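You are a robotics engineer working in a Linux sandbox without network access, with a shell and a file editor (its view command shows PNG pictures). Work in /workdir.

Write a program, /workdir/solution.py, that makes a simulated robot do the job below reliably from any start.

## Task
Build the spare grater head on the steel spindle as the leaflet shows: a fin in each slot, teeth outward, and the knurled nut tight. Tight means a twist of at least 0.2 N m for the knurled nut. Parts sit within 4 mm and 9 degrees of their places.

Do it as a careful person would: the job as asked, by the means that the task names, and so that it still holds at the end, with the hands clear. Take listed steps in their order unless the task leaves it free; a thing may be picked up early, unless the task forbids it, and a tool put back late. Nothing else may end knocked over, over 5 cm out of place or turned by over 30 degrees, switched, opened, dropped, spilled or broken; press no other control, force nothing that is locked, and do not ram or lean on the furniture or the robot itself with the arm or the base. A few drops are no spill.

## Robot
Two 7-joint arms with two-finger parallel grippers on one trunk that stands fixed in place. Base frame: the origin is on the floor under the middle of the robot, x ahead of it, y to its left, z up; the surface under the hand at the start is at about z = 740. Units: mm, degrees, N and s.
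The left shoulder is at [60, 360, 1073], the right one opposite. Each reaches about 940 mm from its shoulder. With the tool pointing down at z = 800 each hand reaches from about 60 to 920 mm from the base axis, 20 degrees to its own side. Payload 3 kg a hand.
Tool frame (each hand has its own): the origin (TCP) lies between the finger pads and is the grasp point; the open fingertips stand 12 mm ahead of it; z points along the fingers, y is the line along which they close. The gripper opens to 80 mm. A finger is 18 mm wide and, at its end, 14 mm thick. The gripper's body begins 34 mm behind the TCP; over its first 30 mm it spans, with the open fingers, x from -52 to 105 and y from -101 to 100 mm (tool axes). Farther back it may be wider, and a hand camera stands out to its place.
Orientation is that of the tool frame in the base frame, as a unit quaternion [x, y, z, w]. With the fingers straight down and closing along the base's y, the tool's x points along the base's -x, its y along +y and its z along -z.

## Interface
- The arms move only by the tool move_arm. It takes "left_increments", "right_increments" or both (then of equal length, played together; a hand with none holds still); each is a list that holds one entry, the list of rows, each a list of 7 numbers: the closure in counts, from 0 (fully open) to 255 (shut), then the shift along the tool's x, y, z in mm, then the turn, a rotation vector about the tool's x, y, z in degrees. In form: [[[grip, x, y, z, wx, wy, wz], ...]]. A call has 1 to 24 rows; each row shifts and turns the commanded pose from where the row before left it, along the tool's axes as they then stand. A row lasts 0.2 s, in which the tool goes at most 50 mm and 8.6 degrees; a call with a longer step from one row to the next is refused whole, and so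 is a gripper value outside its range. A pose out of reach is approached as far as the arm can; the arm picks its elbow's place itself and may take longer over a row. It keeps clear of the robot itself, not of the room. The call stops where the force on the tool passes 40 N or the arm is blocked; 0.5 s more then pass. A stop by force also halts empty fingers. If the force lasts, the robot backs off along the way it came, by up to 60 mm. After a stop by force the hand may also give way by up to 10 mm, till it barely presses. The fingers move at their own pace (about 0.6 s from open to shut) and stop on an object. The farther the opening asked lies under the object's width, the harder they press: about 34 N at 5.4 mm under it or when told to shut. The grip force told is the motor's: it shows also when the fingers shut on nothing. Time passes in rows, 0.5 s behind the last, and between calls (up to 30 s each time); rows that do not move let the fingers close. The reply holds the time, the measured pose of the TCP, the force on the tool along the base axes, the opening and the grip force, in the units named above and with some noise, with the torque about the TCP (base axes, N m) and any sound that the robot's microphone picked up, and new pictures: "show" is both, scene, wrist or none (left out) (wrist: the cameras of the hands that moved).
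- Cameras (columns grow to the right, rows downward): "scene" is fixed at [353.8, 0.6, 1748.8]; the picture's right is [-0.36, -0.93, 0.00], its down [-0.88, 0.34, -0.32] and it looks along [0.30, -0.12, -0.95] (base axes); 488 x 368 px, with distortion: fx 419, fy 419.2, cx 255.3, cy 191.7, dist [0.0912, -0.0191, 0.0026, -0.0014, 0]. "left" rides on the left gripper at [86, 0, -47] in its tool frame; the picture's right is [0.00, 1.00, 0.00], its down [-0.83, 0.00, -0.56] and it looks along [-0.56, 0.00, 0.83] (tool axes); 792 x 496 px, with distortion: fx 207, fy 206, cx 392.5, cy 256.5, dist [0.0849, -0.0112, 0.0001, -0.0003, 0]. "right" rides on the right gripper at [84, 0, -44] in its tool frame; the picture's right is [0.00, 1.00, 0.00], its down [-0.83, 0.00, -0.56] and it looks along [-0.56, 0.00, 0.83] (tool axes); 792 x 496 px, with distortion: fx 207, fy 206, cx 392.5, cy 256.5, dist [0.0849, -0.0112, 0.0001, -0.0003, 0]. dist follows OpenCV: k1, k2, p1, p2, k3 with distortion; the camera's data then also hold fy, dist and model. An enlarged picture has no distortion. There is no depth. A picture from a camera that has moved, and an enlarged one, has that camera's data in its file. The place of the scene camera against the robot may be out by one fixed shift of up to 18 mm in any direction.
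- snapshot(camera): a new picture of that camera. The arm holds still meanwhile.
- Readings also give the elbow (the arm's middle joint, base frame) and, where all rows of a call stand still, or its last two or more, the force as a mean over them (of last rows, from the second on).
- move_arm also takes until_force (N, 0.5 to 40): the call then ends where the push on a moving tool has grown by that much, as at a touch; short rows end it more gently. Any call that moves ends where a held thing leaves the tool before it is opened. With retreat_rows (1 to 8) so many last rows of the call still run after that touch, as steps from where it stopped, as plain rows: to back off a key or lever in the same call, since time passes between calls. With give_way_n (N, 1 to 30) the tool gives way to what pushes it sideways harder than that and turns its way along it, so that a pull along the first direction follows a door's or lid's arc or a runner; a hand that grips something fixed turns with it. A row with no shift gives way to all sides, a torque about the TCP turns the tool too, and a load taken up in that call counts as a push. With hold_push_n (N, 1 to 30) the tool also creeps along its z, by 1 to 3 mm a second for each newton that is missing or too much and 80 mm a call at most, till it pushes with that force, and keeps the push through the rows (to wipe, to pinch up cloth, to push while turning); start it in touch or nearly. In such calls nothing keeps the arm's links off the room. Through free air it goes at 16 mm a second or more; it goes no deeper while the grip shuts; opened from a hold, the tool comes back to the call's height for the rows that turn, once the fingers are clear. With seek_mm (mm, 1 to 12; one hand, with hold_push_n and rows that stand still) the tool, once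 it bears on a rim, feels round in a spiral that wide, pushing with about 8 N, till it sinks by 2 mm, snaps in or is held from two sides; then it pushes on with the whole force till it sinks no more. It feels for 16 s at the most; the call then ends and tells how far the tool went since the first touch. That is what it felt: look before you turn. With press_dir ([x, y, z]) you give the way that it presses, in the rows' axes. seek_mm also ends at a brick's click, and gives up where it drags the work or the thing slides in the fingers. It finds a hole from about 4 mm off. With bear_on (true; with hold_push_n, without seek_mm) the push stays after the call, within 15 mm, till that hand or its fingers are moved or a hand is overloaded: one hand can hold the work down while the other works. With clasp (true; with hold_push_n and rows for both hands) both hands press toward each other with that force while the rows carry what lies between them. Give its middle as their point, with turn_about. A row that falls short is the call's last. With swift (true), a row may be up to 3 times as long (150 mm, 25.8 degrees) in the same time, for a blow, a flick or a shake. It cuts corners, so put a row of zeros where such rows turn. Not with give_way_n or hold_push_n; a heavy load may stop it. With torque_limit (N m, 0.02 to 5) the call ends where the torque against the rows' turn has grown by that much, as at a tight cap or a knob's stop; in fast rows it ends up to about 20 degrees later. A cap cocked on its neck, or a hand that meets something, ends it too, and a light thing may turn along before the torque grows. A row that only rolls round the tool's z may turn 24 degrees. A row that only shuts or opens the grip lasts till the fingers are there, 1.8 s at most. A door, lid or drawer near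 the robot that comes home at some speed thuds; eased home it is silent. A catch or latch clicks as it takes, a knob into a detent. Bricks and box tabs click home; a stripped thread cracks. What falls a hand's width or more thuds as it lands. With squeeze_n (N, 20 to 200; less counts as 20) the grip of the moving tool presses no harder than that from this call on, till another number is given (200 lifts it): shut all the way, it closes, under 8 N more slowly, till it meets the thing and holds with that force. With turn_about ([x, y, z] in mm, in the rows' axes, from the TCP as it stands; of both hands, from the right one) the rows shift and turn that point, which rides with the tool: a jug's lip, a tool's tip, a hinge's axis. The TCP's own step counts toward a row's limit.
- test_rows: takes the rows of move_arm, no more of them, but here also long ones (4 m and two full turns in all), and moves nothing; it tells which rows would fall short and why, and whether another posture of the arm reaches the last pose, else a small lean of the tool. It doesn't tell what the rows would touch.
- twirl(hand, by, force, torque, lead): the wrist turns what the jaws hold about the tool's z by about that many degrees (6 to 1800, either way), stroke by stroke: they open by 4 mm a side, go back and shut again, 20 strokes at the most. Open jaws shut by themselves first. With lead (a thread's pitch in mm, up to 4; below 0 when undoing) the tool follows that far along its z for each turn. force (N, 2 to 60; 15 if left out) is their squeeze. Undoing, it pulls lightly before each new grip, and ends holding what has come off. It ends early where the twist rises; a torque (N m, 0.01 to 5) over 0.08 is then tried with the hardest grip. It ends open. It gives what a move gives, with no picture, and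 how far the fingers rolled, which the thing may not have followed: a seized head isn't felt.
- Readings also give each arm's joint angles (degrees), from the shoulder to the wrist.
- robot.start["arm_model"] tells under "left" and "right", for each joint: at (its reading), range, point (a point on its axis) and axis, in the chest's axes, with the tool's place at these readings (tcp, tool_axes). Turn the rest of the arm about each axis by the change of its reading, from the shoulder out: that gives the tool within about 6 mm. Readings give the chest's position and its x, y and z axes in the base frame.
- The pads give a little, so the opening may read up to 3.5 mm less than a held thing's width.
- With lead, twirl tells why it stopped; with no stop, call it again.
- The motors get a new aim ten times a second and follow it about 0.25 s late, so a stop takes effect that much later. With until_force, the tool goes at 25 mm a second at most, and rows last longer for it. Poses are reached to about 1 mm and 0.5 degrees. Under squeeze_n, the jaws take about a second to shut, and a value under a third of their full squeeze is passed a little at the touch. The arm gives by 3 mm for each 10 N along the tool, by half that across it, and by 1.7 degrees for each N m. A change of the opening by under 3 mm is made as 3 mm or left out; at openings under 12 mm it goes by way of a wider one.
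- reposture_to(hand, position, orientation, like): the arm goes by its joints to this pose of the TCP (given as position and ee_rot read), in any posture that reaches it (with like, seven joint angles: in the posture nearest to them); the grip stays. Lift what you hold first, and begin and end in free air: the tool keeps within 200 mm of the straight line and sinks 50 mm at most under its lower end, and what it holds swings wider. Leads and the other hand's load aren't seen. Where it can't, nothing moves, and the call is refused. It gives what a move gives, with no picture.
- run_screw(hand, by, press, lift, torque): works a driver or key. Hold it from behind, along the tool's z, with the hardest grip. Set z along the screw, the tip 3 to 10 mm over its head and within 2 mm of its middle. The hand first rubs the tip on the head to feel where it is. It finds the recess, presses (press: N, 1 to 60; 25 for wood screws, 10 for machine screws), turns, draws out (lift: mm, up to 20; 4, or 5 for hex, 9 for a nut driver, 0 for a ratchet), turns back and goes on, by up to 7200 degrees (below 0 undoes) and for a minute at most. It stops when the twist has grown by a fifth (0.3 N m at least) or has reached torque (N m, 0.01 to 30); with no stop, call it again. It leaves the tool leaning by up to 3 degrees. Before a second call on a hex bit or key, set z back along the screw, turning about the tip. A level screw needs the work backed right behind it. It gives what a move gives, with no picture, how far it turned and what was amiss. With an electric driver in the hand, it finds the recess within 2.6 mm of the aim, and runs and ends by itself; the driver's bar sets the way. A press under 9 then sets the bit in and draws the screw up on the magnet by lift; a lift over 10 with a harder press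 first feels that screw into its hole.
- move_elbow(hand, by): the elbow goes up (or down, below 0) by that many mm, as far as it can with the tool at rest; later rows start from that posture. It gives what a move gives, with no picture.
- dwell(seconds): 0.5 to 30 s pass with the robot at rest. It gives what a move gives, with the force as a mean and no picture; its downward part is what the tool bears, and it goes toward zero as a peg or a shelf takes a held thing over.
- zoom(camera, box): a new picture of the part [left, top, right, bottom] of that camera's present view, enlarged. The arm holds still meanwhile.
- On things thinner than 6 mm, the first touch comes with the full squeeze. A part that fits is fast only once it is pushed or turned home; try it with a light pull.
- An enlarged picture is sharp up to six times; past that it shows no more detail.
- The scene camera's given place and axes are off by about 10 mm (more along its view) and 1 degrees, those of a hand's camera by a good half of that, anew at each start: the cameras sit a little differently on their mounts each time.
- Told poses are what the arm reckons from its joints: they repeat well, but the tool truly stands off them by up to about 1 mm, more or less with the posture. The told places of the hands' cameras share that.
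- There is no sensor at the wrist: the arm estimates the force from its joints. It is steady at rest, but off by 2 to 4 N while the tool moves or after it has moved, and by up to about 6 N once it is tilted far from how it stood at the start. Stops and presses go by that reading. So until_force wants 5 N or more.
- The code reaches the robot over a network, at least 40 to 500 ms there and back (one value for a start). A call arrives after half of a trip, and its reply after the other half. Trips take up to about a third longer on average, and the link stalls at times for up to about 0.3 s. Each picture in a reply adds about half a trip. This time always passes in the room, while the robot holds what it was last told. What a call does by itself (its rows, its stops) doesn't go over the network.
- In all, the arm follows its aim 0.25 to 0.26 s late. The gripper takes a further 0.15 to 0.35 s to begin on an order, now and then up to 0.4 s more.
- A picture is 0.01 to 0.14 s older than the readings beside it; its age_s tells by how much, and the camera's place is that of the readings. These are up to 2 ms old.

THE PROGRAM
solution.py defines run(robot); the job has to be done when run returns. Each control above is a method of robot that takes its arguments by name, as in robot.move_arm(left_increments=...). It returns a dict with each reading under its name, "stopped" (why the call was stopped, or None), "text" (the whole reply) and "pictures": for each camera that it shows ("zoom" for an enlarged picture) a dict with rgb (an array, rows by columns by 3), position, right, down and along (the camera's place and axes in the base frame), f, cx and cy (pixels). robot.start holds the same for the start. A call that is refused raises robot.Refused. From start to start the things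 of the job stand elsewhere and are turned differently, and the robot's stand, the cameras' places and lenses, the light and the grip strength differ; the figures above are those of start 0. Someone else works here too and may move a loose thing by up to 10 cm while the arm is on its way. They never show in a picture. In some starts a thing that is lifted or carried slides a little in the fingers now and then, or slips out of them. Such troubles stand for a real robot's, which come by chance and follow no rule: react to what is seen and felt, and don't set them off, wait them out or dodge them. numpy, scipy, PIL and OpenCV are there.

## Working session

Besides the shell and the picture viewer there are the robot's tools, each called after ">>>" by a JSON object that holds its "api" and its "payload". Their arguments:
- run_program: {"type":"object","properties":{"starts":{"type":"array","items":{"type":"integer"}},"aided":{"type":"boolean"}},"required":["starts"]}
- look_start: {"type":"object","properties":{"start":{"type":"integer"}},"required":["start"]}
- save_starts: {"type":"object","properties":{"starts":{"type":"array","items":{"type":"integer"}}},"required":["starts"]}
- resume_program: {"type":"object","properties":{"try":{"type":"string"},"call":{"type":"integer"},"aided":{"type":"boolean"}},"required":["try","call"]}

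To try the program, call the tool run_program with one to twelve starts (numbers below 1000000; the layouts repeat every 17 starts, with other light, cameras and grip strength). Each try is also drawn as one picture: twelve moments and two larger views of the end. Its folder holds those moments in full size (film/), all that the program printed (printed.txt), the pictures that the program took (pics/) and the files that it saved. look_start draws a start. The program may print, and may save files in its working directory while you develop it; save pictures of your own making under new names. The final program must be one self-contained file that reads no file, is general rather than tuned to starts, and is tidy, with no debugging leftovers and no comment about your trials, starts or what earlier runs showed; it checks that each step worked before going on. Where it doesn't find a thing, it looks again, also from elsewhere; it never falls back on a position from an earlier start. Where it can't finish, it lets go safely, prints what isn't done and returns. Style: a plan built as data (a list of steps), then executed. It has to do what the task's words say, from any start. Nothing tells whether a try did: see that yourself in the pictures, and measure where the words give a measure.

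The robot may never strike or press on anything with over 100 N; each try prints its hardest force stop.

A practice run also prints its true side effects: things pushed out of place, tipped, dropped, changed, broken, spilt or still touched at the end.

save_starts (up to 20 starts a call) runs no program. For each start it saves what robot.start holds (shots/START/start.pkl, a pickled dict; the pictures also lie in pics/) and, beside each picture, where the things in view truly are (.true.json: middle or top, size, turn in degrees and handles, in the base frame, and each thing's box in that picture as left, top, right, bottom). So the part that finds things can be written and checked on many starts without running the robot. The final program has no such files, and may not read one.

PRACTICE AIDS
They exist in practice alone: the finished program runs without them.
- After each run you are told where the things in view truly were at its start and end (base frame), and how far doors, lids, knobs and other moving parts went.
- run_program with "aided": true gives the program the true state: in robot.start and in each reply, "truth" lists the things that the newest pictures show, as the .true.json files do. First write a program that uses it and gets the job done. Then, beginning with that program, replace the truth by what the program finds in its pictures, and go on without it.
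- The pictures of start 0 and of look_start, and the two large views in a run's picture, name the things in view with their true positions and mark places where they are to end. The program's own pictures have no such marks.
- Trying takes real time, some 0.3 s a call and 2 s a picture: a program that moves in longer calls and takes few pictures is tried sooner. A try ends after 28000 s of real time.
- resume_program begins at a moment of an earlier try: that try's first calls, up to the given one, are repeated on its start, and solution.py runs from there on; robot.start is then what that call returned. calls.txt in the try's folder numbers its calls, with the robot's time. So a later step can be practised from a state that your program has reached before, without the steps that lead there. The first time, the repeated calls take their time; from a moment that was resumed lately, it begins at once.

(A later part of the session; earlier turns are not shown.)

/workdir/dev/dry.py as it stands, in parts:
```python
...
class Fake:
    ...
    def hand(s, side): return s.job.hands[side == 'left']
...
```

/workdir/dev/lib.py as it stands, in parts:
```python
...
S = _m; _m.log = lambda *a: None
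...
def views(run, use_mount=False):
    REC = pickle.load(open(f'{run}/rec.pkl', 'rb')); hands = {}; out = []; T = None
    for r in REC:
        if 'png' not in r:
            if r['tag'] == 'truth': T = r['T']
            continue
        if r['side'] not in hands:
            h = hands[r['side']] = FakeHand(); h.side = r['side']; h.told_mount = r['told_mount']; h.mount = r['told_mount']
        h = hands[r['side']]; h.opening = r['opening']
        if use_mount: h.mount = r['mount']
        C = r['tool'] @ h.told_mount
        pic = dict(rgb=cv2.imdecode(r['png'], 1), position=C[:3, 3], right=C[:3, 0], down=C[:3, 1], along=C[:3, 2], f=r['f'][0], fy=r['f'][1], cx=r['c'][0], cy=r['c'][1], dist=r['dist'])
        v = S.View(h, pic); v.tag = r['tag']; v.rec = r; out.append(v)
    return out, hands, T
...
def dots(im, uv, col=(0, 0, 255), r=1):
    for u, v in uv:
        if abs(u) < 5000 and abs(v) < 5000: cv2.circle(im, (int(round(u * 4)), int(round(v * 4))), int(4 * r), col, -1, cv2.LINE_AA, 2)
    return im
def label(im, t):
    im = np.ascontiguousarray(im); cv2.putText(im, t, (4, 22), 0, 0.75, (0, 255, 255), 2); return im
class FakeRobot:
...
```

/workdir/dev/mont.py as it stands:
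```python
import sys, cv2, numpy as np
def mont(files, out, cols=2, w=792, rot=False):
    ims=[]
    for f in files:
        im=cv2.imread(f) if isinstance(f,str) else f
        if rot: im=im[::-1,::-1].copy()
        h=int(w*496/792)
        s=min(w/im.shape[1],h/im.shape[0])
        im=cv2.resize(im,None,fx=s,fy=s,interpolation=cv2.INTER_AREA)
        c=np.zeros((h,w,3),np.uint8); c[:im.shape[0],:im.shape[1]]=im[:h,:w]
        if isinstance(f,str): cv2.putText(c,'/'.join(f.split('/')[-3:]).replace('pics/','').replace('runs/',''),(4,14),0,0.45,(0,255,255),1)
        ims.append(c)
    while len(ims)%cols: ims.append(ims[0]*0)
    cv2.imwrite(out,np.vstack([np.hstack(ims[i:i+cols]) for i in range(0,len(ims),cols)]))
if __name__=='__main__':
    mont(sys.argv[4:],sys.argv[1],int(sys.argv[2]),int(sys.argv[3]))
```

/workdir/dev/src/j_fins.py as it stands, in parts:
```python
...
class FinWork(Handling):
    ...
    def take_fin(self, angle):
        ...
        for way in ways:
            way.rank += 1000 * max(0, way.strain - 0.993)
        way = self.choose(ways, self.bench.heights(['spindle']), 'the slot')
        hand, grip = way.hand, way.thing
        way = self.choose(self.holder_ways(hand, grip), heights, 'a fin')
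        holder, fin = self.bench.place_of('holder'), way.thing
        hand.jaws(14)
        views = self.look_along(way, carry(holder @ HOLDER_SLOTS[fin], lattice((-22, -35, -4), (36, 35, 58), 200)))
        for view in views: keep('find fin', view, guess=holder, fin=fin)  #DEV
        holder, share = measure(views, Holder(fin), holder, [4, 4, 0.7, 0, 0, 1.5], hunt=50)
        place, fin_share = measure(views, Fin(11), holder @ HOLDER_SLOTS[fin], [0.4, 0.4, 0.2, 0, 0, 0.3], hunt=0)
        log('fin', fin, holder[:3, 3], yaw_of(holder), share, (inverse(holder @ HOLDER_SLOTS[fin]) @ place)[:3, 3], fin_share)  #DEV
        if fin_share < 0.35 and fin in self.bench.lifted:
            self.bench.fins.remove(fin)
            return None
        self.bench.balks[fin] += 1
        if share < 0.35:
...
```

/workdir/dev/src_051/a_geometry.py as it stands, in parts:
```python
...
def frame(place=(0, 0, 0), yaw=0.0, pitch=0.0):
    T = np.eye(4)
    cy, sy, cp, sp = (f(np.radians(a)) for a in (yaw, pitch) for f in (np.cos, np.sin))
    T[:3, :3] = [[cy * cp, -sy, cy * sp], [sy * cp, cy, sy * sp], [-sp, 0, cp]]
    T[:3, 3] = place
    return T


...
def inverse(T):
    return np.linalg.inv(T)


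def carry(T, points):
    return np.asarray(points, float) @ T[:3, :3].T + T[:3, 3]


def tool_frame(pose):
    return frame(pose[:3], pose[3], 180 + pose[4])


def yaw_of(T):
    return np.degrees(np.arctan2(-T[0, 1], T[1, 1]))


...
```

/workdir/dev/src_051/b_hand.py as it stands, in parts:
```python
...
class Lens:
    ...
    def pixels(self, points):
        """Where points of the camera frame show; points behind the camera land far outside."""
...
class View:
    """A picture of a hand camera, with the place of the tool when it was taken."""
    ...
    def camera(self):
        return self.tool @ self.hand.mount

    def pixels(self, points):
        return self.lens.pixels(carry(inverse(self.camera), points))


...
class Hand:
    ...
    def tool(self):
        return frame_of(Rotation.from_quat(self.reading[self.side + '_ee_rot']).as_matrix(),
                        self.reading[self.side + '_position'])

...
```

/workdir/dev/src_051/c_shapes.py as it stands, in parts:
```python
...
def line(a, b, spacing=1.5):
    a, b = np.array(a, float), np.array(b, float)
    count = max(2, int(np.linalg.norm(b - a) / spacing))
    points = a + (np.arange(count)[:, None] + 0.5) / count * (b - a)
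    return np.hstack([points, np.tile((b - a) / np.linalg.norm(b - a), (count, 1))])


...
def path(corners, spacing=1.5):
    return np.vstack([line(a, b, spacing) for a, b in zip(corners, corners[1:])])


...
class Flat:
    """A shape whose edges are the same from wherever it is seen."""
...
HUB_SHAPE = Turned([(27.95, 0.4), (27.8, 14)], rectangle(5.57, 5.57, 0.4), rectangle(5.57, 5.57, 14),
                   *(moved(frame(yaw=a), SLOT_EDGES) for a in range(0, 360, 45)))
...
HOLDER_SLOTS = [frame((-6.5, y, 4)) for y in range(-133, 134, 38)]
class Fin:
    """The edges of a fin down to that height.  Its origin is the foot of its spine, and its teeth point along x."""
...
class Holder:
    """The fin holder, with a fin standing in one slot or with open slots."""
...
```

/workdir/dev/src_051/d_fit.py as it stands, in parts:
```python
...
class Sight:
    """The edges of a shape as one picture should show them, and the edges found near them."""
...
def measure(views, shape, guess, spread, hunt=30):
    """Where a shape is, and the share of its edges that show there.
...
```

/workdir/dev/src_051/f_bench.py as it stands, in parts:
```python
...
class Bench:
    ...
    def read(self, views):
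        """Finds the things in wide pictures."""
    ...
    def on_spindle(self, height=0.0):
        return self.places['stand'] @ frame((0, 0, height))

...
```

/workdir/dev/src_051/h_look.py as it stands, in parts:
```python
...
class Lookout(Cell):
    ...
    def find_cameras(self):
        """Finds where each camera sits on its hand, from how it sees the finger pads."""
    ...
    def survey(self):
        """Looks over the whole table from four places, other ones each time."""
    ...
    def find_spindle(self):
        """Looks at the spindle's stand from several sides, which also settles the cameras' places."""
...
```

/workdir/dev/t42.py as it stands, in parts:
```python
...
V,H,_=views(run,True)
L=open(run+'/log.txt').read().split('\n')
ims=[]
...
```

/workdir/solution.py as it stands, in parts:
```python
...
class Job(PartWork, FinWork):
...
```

View /workdir/runs/052_start93/film.png

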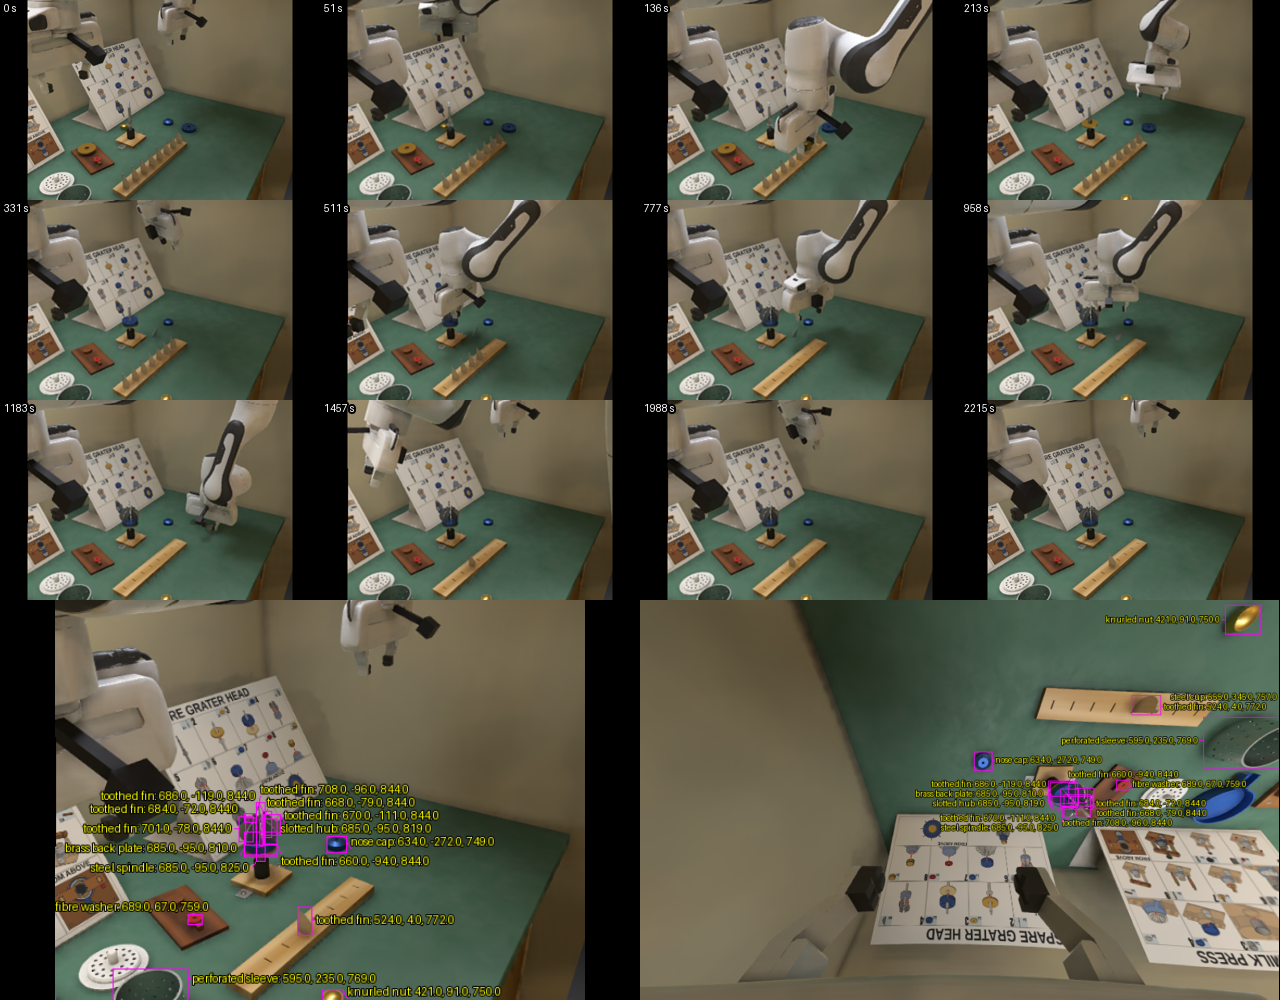

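```bash
cd /workdir && ls runs/052_start93/pics | grep png | sort -n | awk -F_ '$1>760 && $1<1040' | tr '\n' ' '; echo; cat runs/052_start93/pics/000_left.json | head -c 600; echo; awk '$1>=915 && $1<=985' runs/052_start93/calls.txt | tr '\n' ';' | sed 's/ s move_arm//g'
```

```text
771_zoom.png 781_left.png 785_left.png 793_right.png 799_right.png 802_zoom.png 810_left.png 814_left.png 821_right.png 828_right.png 834_zoom.png 836_zoom.png 847_zoom.png 849_zoom.png 869_zoom.png 872_zoom.png 874_zoom.png 894_zoom.png 897_zoom.png 925_zoom.png 927_zoom.png 931_left.png 935_left.png 943_right.png 948_right.png 955_zoom.png 957_zoom.png 961_left.png 965_left.png 972_right.png 979_right.png 982_zoom.png 989_left.png 993_left.png 1000_right.png 1006_right.png 1015_left.png 1019_left.png 1027_right.png 1032_right.png 1035_zoom.png 
{"position": [507.6, 204.9, 1136.9], "right": [-0.0002, 1.0, 0.0008], "down": [0.8263, -0.0003, 0.5631], "along": [0.5631, 0.0007, -0.8263], "f": 207.0, "cx": 392.5, "cy": 256.5, "fy": 206.0, "dist": [0.0849, -0.0112, 0.0001, -0.0003, 0], "model": "radial", "age_s": 0.027}
915 1385.5;916 1385.8 s snapshot;917 1390.3 s test_rows;918 1392.2;919 1392.4 s zoom;920 1393.5;921 1395.4;922 1397.7;923 1399.9;924 1401.0;925 1403.9;926 1404.1 s snapshot;927 1407.3;928 1409.7;929 1411.0;930 1411.2 s snapshot;931 1413.0;932 1415.1;933 1418.2;934 1420.6;935 1421.9;936 1423.3;937 1423.5 s snapshot;938 1425.8;939 1426.8;940 1429.1;941 1430.0;942 1431.2;943 1431.4 s snapshot;944 1437.5 s test_rows;945 1438.5;946 1439.6;947 1441.8;948 1442.7;949 1444.8;950 1445.9;951 1448.0;952 1448.2 s snapshot;953 1450.8;954 1453.1;955 1454.5;956 1454.7 s snapshot;957 1455.8;958 1457.3;959 1459.8;960 1462.1;961 1463.5;962 1464.8;963 1465.0 s snapshot;964 1467.6;965 1468.5;966 1470.9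;967 1472.2;968 1472.5 s snapshot;969 1477.5 s test_rows;970 1479.8;971 1480.0 s zoom;972 1481.1;973 1482.3;974 1483.3 s move_elbow;975 1486.4;976 1488.7;977 1490.0;978 1492.7;979 1492.9 s snapshot;980 1495.4;981 1497.7;982 1499.0;983 1499.2 s snapshot;984 1501.0;985 1502.9;
```

```bash
cd /workdir && export OMP_NUM_THREADS=1 && python3 - <<'EOF'
import cv2, numpy as np
ims=[]
for n in (694,696,716,743,771,834,869,894,897,925,927,955):
    im=cv2.imread(f'runs/052_start93/pics/{n}_zoom.png'); im=cv2.resize(im,(528,331),interpolation=cv2.INTER_AREA)
    cv2.putText(im,str(n),(4,22),0,0.75,(0,255,255),2); ims.append(im)
cv2.imwrite('tmp/m.png',np.vstack([np.hstack(ims[i:i+3]) for i in range(0,12,3)]))
EOF
```

```text
(no output)
```

View /workdir/tmp/m.png

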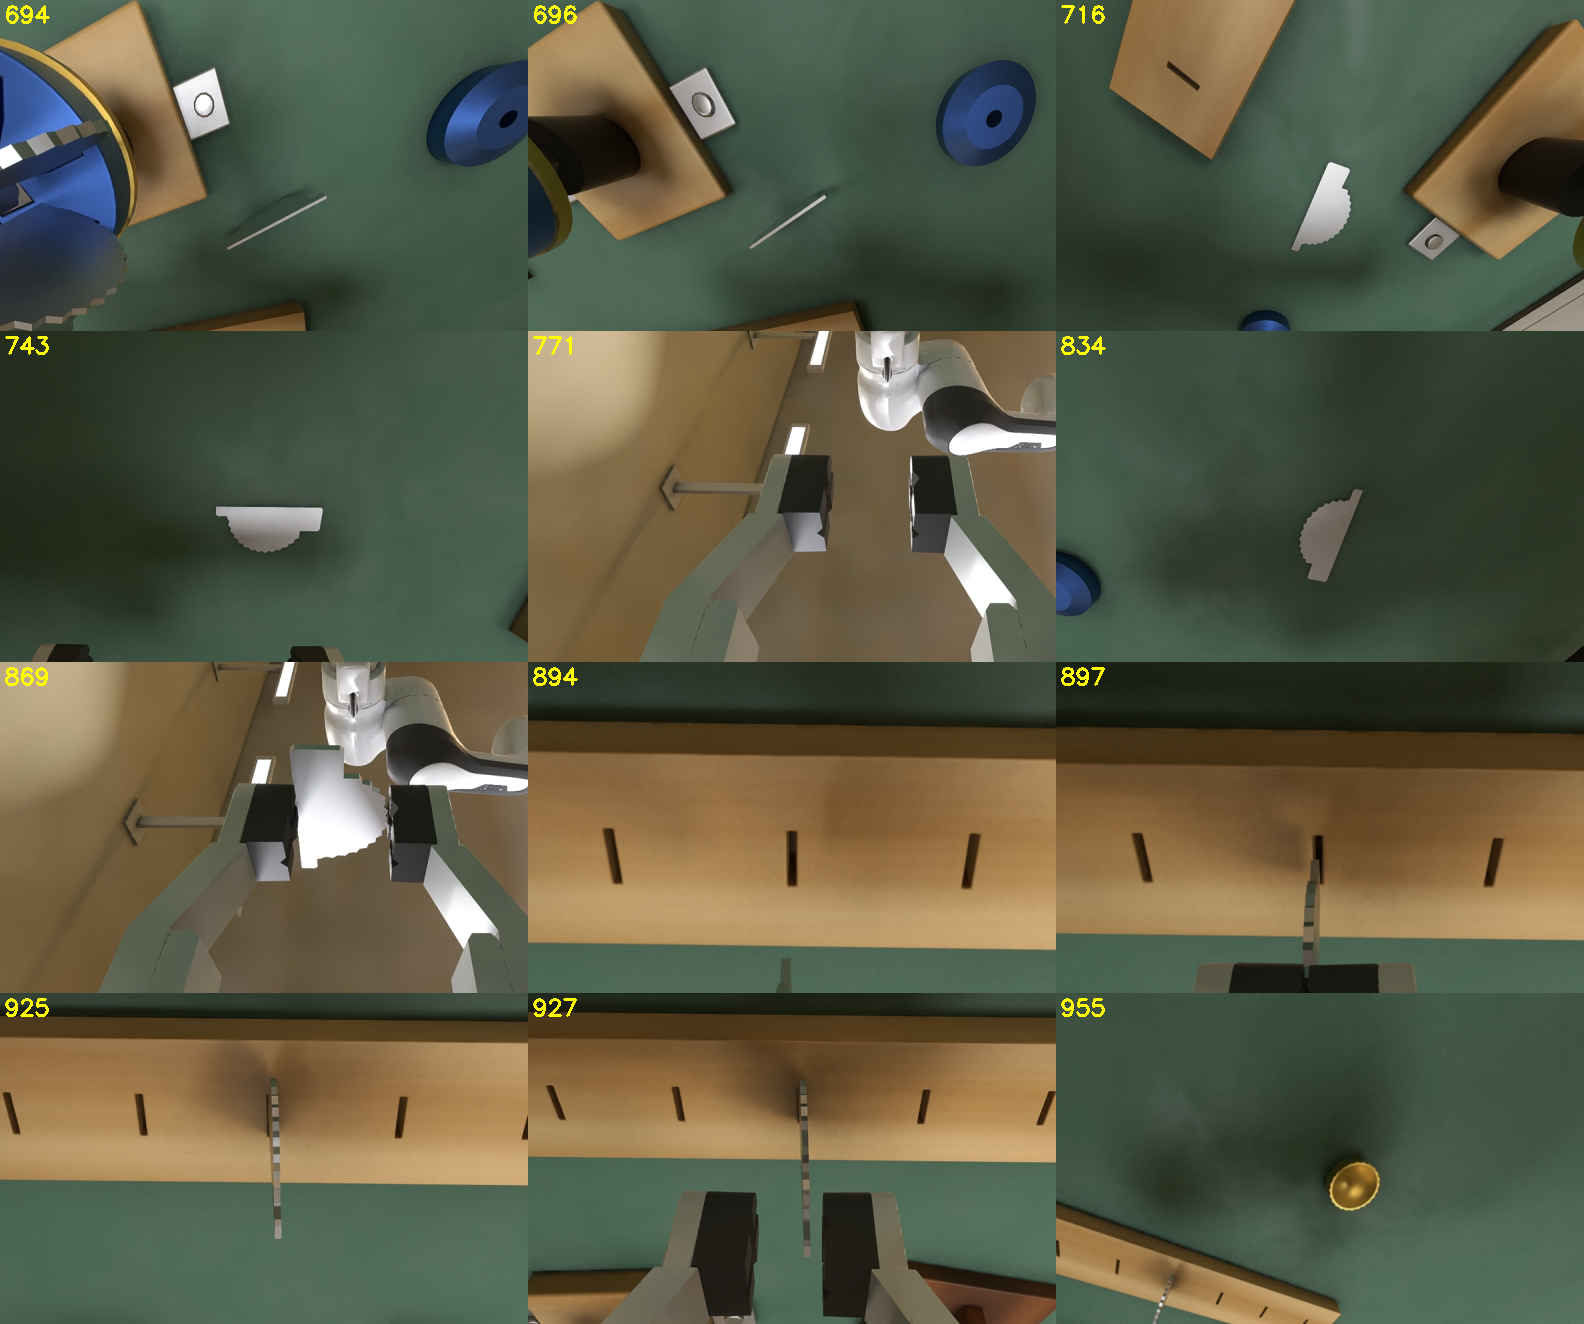

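>>> {"api": "save_starts", "payload": {"starts": [93,86,89]}}

```text
shots/93: start.pkl, pics/000_scene.true.json, pics/000_right.true.json, pics/000_left.true.json
shots/86: start.pkl, pics/000_scene.true.json, pics/000_right.true.json, pics/000_left.true.json
shots/89: start.pkl, pics/000_scene.true.json, pics/000_right.true.json, pics/000_left.true.json
```

```bash
cd /workdir && export OMP_NUM_THREADS=1 && cat > dev/replay.py <<'EOF'
"""Calibrates from the pictures of a run that has no rec.pkl."""
from lib import *
import json
def pic(run, n):
    f = glob.glob(f'{run}/pics/{n:03d}_*.png')[0]
    p = json.load(open(f[:-3] + 'json')); p['rgb'] = cv2.imread(f)[:, :, ::-1].copy(); return p
def numbers(run): return sorted(int(os.path.basename(f).split('_')[0]) for f in glob.glob(f'{run}/pics/*.png'))[3:]
def calibrated(run):
    st = int(run.split('start')[-1]); r = FakeRobot(st); r.start = pickle.load(open(f'/workdir/shots/{st}/start.pkl', 'rb'))
    job = S.Job(r); queue = numbers(run)
    job.park = lambda h: None; job.travel = lambda h, g: None
    job.choose = lambda ways, *a: list(ways)[0]
    for h in job.hands:
        h.reading = dict(h.reading)
        def jaws(o, h=h): h.reading[h.side + '_opening'] = o - 0.1
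        h.jaws = jaws; h.zoom = lambda p=None, h=h: S.View(h, pic(run, queue.pop(0))); h.snapshot = h.zoom
    S.keep = lambda *a, **k: None
    cache = f'/workdir/tmp/cal_{os.path.basename(run)}.pkl'
    if os.path.exists(cache):
        mounts, job.bench.places['stand'], job.bench.table, job.bench.places['holder'] = pickle.load(open(cache, 'rb'))
        for h, m in zip(job.hands, mounts): h.mount = m
    else:
        S.log = print; job.find_cameras(); job.survey(); job.find_spindle(); S.log = lambda *a: None
        pickle.dump(([h.mount for h in job.hands], job.bench.places['stand'], job.bench.table, job.bench.places['holder']), open(cache, 'wb'))
    return job
def view(job, run, n, side, opening):
    h = job.hands[side == 'left']; h.reading[side + '_opening'] = opening
    return S.View(h, pic(run, n))
EOF
cat > dev/t43.py <<'EOF'
from replay import *
run='runs/052_start93'; job=calibrated(run)
holder0=job.bench.places['holder']; print(holder0[:3,3],yaw_of(holder0))
for side in ('right','left'):
    vs=[view(job,run,n,side,14) for n in (925,927)]; print(side,[v.tool[:3,3] for v in vs],yaw_of(vs[0].tool))
    fin=min(range(8),key=lambda f:np.linalg.norm((holder0@HOLDER_SLOTS[f])[:2,3]-[530,4]))
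    holder,share=measure(vs,Holder(fin),holder0,[4,4,0.7,0,0,1.5],hunt=50)
    slot=holder@HOLDER_SLOTS[fin]
    print(' holder',fin,holder[:3,3],share)
    for sp,hunt in (([0.4,0.4,0.2,0,0,0.3],0),([0.4,0.4,0.2,2,0,1.5],0),([0.4,0.4,0.2,2,0,1.5],20)):
        place,fs=measure(vs,Fin(11),slot,sp,hunt=hunt); T=inverse(slot)@place
        print('  ',sp,hunt,T[:3,3],Rotation.from_matrix(T[:3,:3]).as_rotvec(degrees=True),fs)
EOF
python3 dev/t43.py 2>&1 | grep -v peaks | cut -c1-200
```

```text
pads right [ 4.19 -1.27 -7.11  0.12 -0.35 -0.46] 0.7558139534883721
pads left [ 5.01  7.38  1.51 -0.1  -0.04 -0.27] 0.9767441860465116
survey {'holder': [530.0, -16.0, 740.0, 176.0], 'stand': [686.0, -94.0, 740.0, -0.0], 'rest': [726.0, 56.0, 740.0, -18.0], 'drain disc': [724.0, 188.0, 740.0, -0.0], 'brass plate': [762.0, 48.0, 758.0
stand right [ -0.74   0.21  -0.31   0.18   0.38  -0.24 685.12 -94.   739.92   0.15] 0.8558558558558559 4
stand left [  0.09  -0.85   0.37  -0.54  -0.06  -0.01 684.98 -95.04 740.26   0.06] 0.8436578171091446 4
[530. -16. 740.] 176.0
right [array([516.9 ,   2.82, 862.3 ]), array([516.51,   2.75, 813.01])] -3.9950534030605476
 holder 3 [530.53 -13.75 740.4 ] 0.8322147651006712
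   [0.4, 0.4, 0.2, 0, 0, 0.3] 0 [ 0.38 -0.   -0.17] [0.   0.   0.25] 0.3142857142857143
   [0.4, 0.4, 0.2, 2, 0, 1.5] 0 [ 0.4   0.63 -0.15] [1.07 0.   1.98] 0.7285714285714285
   [0.4, 0.4, 0.2, 2, 0, 1.5] 20 [ 0.41  0.62 -0.16] [ 1.07 -0.    1.99] 0.7142857142857143
left [array([517.63,   3.46, 861.98]), array([517.24,   3.39, 812.69])] -4.035658171689241
 holder 3 [543.   -13.54 739.74] 0.5791245791245792
   [0.4, 0.4, 0.2, 0, 0, 0.3] 0 [ 0.22 -0.   -0.08] [0.   0.   0.29] 0.3
   [0.4, 0.4, 0.2, 2, 0, 1.5] 0 [ 0.24  0.46 -0.07] [ 0.9  -0.    1.97] 0.5405405405405406
   [0.4, 0.4, 0.2, 2, 0, 1.5] 20 [ 0.25  0.46 -0.07] [ 0.9  -0.    1.95] 0.5540540540540541
```

```bash
cd /workdir && export OMP_NUM_THREADS=1 && cat > dev/t44.py <<'EOF'
from lib import *
for run in sorted(glob.glob('runs/04[1245]_*')+glob.glob('runs/05[01]_*')):
    if not os.path.exists(run+'/rec.pkl'): continue
    L=open(run+'/log.txt').read().split('\n')
    low=[i for i,l in enumerate(L) if l.startswith('fin ') and float(l.split()[-1])<0.6]
    if not low: continue
    V,H,_=views(run,True); B=[v for v in V if v.tag=='find fin']
    for a,b in zip(B[::2],B[1::2]):
        i=b.rec['line']
        if i not in low: continue
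        l=L[i]; p=np.array(l[l.index('[')+1:l.index(']')].split(),float); yaw=float(l.split(']')[1].split()[0])
        slot=frame(p,yaw)@HOLDER_SLOTS[b.rec['fin']]
        place,fs=measure([a,b],Fin(11),slot,[0.4,0.4,0.2,2,0,1.5],hunt=0); T=inverse(slot)@place
        nxt=next((x for x in L[i+1:] if x.startswith(('shut','fin ','survey','TROUBLE'))),'')[:12]
        print(run[5:],'tight',l.split()[-1],'loose %.2f'%fs,Rotation.from_matrix(T[:3,:3]).as_rotvec(degrees=True),nxt)
EOF
timeout 550 python3 dev/t44.py
```

```text
041_start40 tight 0.04 loose 0.04 [-0.23  0.    1.07] fin 4 [558.3
041_start40 tight 0.11 loose 0.10 [ 0.24 -0.    0.19] fin 2 [558.2
042_start35 tight 0.08 loose 0.08 [ 0.36 -0.    0.35] fin 4 [ 530.
044_start45 tight 0.27 loose 0.86 [-2.09  0.   -0.78] shut 0.80 33
044_start56 tight 0.27 loose 0.27 [ 0.34  0.   -0.21] shut 1.10 41
045_start61 tight 0.11 loose 0.20 [-1.86 -0.   -1.48] fin 3 [505.9
045_start61 tight 0.26 loose 0.27 [ 0.2  -0.    0.09] survey {'sta
045_start62 tight 0.10 loose 0.10 [-0.47  0.   -0.82] fin 1 [ 577.
045_start62 tight 0.33 loose 0.94 [-2.28 -0.   -0.38] shut 1.10 29
051_start71 tight 0.33 loose 0.34 [ 0.11 -0.    0.91] shut 1.40 20
051_start80 tight 0.19 loose 0.19 [0.15 0.   0.16] fin 3 [509.1
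051_start80 tight 0.19 loose 0.19 [ 0.11 -0.   -0.39] fin 2 [509.1
```

```bash
cd /workdir && for s in 86 89; do echo "== $s"; ls runs/052_start$s/pics | grep png | sort -n | awk -F_ '$1>330' | sed 's/_zoom.png//; s/.png//' | tr '\n' ' '; echo; done; grep -h "^base" -A12 runs/051_start*/log.txt | grep -c "^down"; python3 - <<'EOF'
import glob,re
for f in sorted(glob.glob('/workdir/runs/051_*/log.txt')):
    seq=[];step=''
    for l in open(f):
        if l.startswith('=='): step=l.split()[-2]
        if l.startswith('base'): base=l.split()[-1]
        if l.startswith('shut'): pass
        if l.startswith('down'):
            g=re.findall(r'\[([^\]]*)\]',l); a=g[0].split()
            if len(a)==2 and len(g[1].split())==3:
                p=[float(x) for x in g[1].split()]; seq.append(p)
                if p[2]<7:
                    if len(seq)>1: print(f[18:25],step,base,len(seq),[(round(x[0],1),round(x[1],1)) for x in seq])
                    seq=[]
        elif l.startswith('TROUBLE'): seq=[]
EOF
```

```text
== 86
335 343 345 361 363 379 385 387 404 406 418 427 429 451 453 512 516 518 625 630 632 643 645 659 661 677 687 689 703 705 720 728 730 745 747 762 769 771 789 791 806 820 822 837 839 841 957 962 964 977 979 981 993_left 997_left 1004_right 1009_right 1013 1017 1019 1031 1033 1047 1050 1052 1072 1077 1079 1091 1093 1095 1114 
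== 89
342 354 356 374 376 406 417 419 431 433 450 458 460 471 473 490 498 500 522 524 546 550 553 668 672 674 787 791 793 906 910 912 940 942 963 965 981 992 994 1007 1009 1025 1034 1037 1052 1054 1071 1080 1082 1099 1101 1127 1137 1139 1151 1153 1155 1234 1242 1244 1262 1265 1267 1282 1295 1297 1311 1313 1315 1336 
130
start70 90 0.59 3 [(0.7, -0.3), (-1.2, -0.5), (1.0, -0.4)]
start70 270 0.53 2 [(0.4, 0.8), (-0.6, 0.3)]
start72 90 0.68 2 [(0.5, -1.1), (-0.6, -0.2)]
start73 45 0.34 4 [(0.9, -0.1), (-0.5, -0.2), (1.3, -0.1), (0.8, -1.1)]
start73 315 0.37 3 [(1.4, 0.4), (0.1, -0.1), (2.0, -0.4)]
start76 225 0.98 5 [(-0.4, 0.2), (-0.9, -0.4), (2.2, 0.5), (0.0, -1.7), (0.7, -0.0)]
start78 90 0.74 3 [(0.2, -0.2), (-1.2, -0.7), (1.5, 0.2)]
start79 135 0.39 5 [(0.8, -0.2), (-0.9, -1.1), (2.6, -0.7), (0.6, -1.9), (-0.1, 0.5)]
start80 90 0.67 3 [(0.4, -0.7), (-1.0, -1.1), (1.7, 0.3)]
start80 225 0.93 2 [(0.1, -0.5), (-2.1, -0.2)]
start80 315 0.91 5 [(0.4, 0.2), (-0.6, 0.1), (1.8, -0.5), (0.0, -0.9), (0.5, 0.6)]
start81 45 0.35 5 [(-0.0, -0.9), (-1.3, -0.8), (1.8, 0.2), (0.5, -1.5), (-0.1, 0.9)]
```

```bash
cd /workdir && export OMP_NUM_THREADS=1 && cat > dev/t45.py <<'EOF'
from replay import *
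rows=[]
for run,pairs,hubyaw in (('runs/052_start86',((451,453),(516,518),(659,661)),0),('runs/052_start89',((550,553),(672,674),(791,793),(963,965)),0)):
    job=calibrated(run); print(run,job.bench.on_spindle()[:3,3]); ims=[]
    for a,b in pairs:
        best=None
        for side in ('right','left'):
            vs=[view(job,run,n,side,1.0) for n in (a,b)]
            for y in (0,):
                hub,share=measure(vs,HUB_SHAPE,frame(job.bench.on_spindle(73.5)[:3,3],y),[1.5,1.5,0.7,0,0,2],hunt=30)
                print('  ',a,side,vs[1].tool[:3,3],'yaw %.1f'%yaw_of(vs[1].tool),'hub',hub[:3,3],'%.1f %.2f'%(yaw_of(hub),share))
                if best is None or share>best[0]: best=(share,hub,vs[1],side)
        _,hub,v,side=best; im=bgr(v); dots(im,Sight(v,HUB_SHAPE,inverse(v.camera)@hub).pixels,(0,0,255),1)
        ims.append(label(cv2.resize(im,(528,331),interpolation=cv2.INTER_AREA),f'{run[-2:]} {b} {side}'))
    rows.append(np.hstack(ims[:3]))
cv2.imwrite('tmp/m.png',np.vstack(rows))
EOF
python3 dev/t45.py 2>&1 | grep -v "peaks\|survey" | cut -c1-200
```

```text
pads right [ 3.8  -7.13 18.86  0.1   0.11  0.1 ] 1.0
pads left [ 3.68  4.78  0.44  0.06  0.53 -0.25] 0.7325581395348837
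stand right [  0.27  -0.03   0.06  -0.05  -0.15   0.08 635.92 -96.75 739.23  -0.31] 0.858433734939759 4
stand left [  0.96   0.3   -0.26   0.23  -0.38   0.1  634.55 -94.01 740.08   0.23] 0.45348837209302323 4
runs/052_start86 [634.55 -94.01 740.08]
   451 right [660.13 -74.22 879.27] yaw -135.7 hub [636.45 -95.93 813.69] -0.8 0.34
   451 left [658.78 -74.39 878.74] yaw -135.7 hub [634.7  -99.62 815.66] -0.7 0.12
Traceback (most recent call last):
  File "/workdir/dev/t45.py", line 10, in <module>
    hub,share=measure(vs,HUB_SHAPE,frame(job.bench.on_spindle(73.5)[:3,3],y),[1.5,1.5,0.7,0,0,2],hunt=30)
              ~~~~~~~^^^^^^^^^^^^^^^^^^^^^^^^^^^^^^^^^^^^^^^^^^^^^^^^^^^^^^^^^^^^^^^^^^^^^^^^^^^^^^^^^^^^
  File "/workdir/dev/src/d_fit.py", line 103, in measure
    numbers, share = fit(scene, np.zeros(len(spread)), spread, hunt)
                     ~~~^^^^^^^^^^^^^^^^^^^^^^^^^^^^^^^^^^^^^^^^^^^^
  File "/workdir/dev/src/d_fit.py", line 77, in fit
    sights = [Sight(*entry) for entry in scene(numbers)]
              ~~~~~^^^^^^^^
  File "/workdir/dev/src/d_fit.py", line 19, in __init__
    raise Trouble('a thing is out of view')
sol.Trouble: a thing is out of view
```

View /workdir/tmp/m.png

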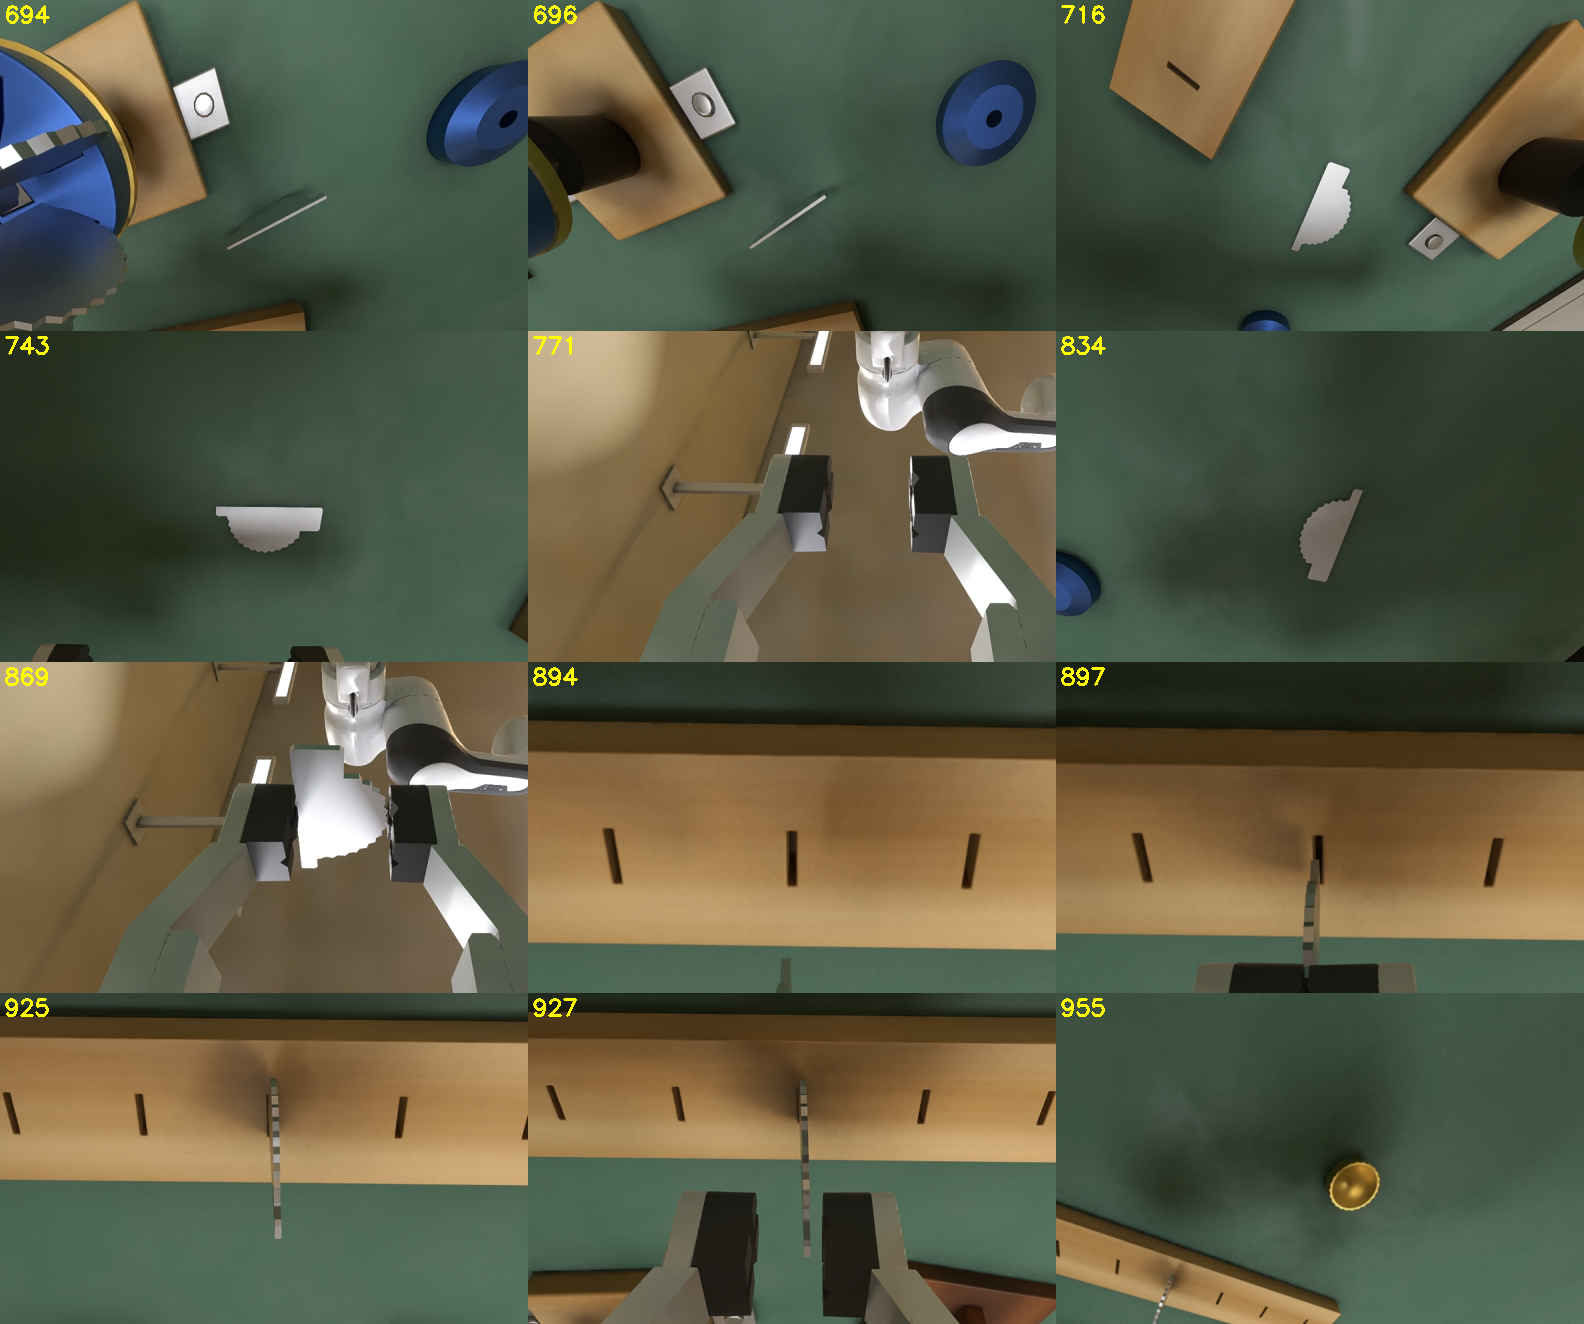

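```bash
cd /workdir && export OMP_NUM_THREADS=1 && python3 - <<'EOF'
import cv2, numpy as np
ims=[]
for s,n in [(86,n) for n in (453,512,518,625,632,645)]+[(89,n) for n in (553,668,674,787,793,912)]:
    im=cv2.imread(f'runs/052_start{s}/pics/{n}_zoom.png'); im=cv2.resize(im,(480,300),interpolation=cv2.INTER_AREA)
    cv2.putText(im,f'{s} {n}',(4,22),0,0.75,(0,255,255),2); ims.append(im)
cv2.imwrite('tmp/m2.png',np.vstack([np.hstack(ims[i:i+3]) for i in range(0,12,3)]))
EOF
```

```text
(no output)
```

View /workdir/tmp/m2.png

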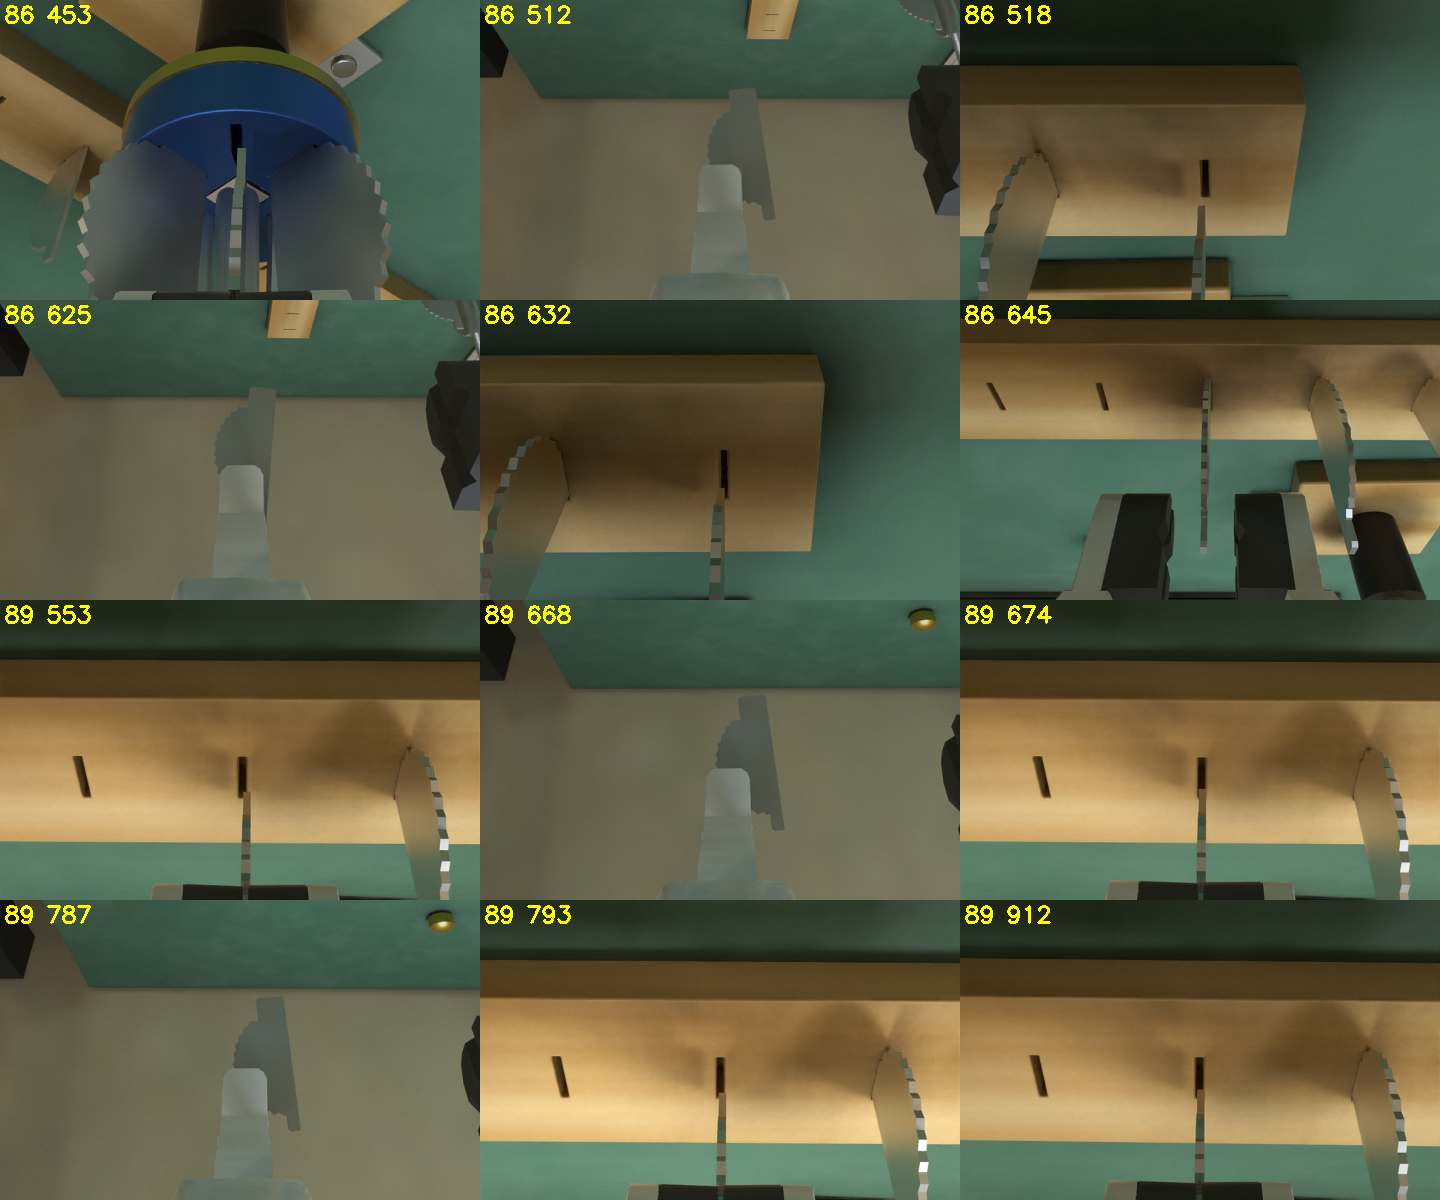

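```bash
cd /workdir && export OMP_NUM_THREADS=1 && cat > dev/t46.py <<'EOF'
from replay import *
def finger(side):
    y=14.5*side
    return Flat(line((-9,y,-5),(-9,y,8),0.7),line((9,y,-5),(9,y,8),0.7),line((-5,y,12),(5,y,12),0.7))
cases=[]
for run in ('runs/048_start63','runs/049_start61','runs/051_start76','runs/051_start79','runs/051_start80'):
    V,H,_=views(run,True)
    cases+=[(run[-2:],v,v.rec['held']) for v in V if v.tag=='side']
for run,ns in (('runs/052_start86',(512,625)),('runs/052_start89',(668,787,906))):
    job=calibrated(run)
    cases+=[(run[-2:],view(job,run,n,'left',80),tool_frame([470,0,1000,0,0])) for n in ns]
pickle.dump([(n,v.rgb,v.lens,v.camera,t,v.hand.side) for n,v,t in cases],open('tmp/sides.pkl','wb'))
ims=[]
for name,v,tool in cases:
    s=np.sign(carry(inverse(tool),v.camera[:3,3])[1]); F=finger(s)
    T,share=measure([v],F,tool,[3,0,3,0,0,0],hunt=24)
    print(name,v.hand.side,tool[:3,3],(inverse(tool)@T)[:3,3],share)
    im=bgr(v); c=v.pixels(tool[:3,3]).astype(int); x0,y0=c[0]-60,c[1]-70
    big=cv2.resize(im[y0:y0+120,x0:x0+120],None,fx=2.5,fy=2.5,interpolation=cv2.INTER_CUBIC)
    for TT,col in ((tool,(255,0,0)),(T,(0,0,255))): dots(big,(v.pixels(carry(TT,F.marks[::2,:3]))-(x0,y0)+0.5)*2.5-0.5,col,1)
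    ims.append(label(big,name))
ims+=[np.zeros_like(ims[0])]*(-len(ims)%4)
cv2.imwrite('tmp/m.png',np.vstack([np.hstack(ims[i:i+4]) for i in range(0,len(ims),4)]))
EOF
python3 dev/t46.py 2>&1 | grep -v "peaks\|survey" | cut -c1-200
```

```text
pads right [ -0.88   2.31 -14.85  -0.05  -0.03  -0.47] 0.7325581395348837
pads left [ 4.36 -1.32  3.9  -0.    0.12 -0.07] 0.7441860465116279
stand right [  1.38  -0.17  -0.02  -0.08  -0.55   0.18 683.52 -45.43 739.22  -0.05] 0.5465116279069767 4
stand left [ -1.17  -0.09  -0.    -0.04   0.51  -0.27 684.84 -45.19 740.14   0.04] 0.46511627906976744 4
63 left [469.9  -0.2 999.5] [0.33 0.   0.12] 0.98
61 right [469.9  -0.4 999.6] [ 0.04  0.   -0.4 ] 0.98
76 left [ 471.9    0.3 1000.4] [0.21 0.   0.62] 1.0
79 left [ 470.4    0.4 1000.8] [0.18 0.   0.89] 1.0
80 right [470.1   0.2 999.2] [ 0.46 -0.    0.18] 0.92
80 right [ 469.9   -0.1 1000. ] [0.64 0.   0.93] 0.98
86 left [ 470.    0. 1000.] [ 0.52  0.   -1.3 ] 1.0
86 left [ 470.    0. 1000.] [ 0.63  0.   -1.88] 1.0
89 left [ 470.    0. 1000.] [-0.25  0.   -0.92] 1.0
89 left [ 470.    0. 1000.] [-0.26  0.   -1.14] 1.0
89 left [ 470.    0. 1000.] [-0.78  0.   -0.73] 1.0
```

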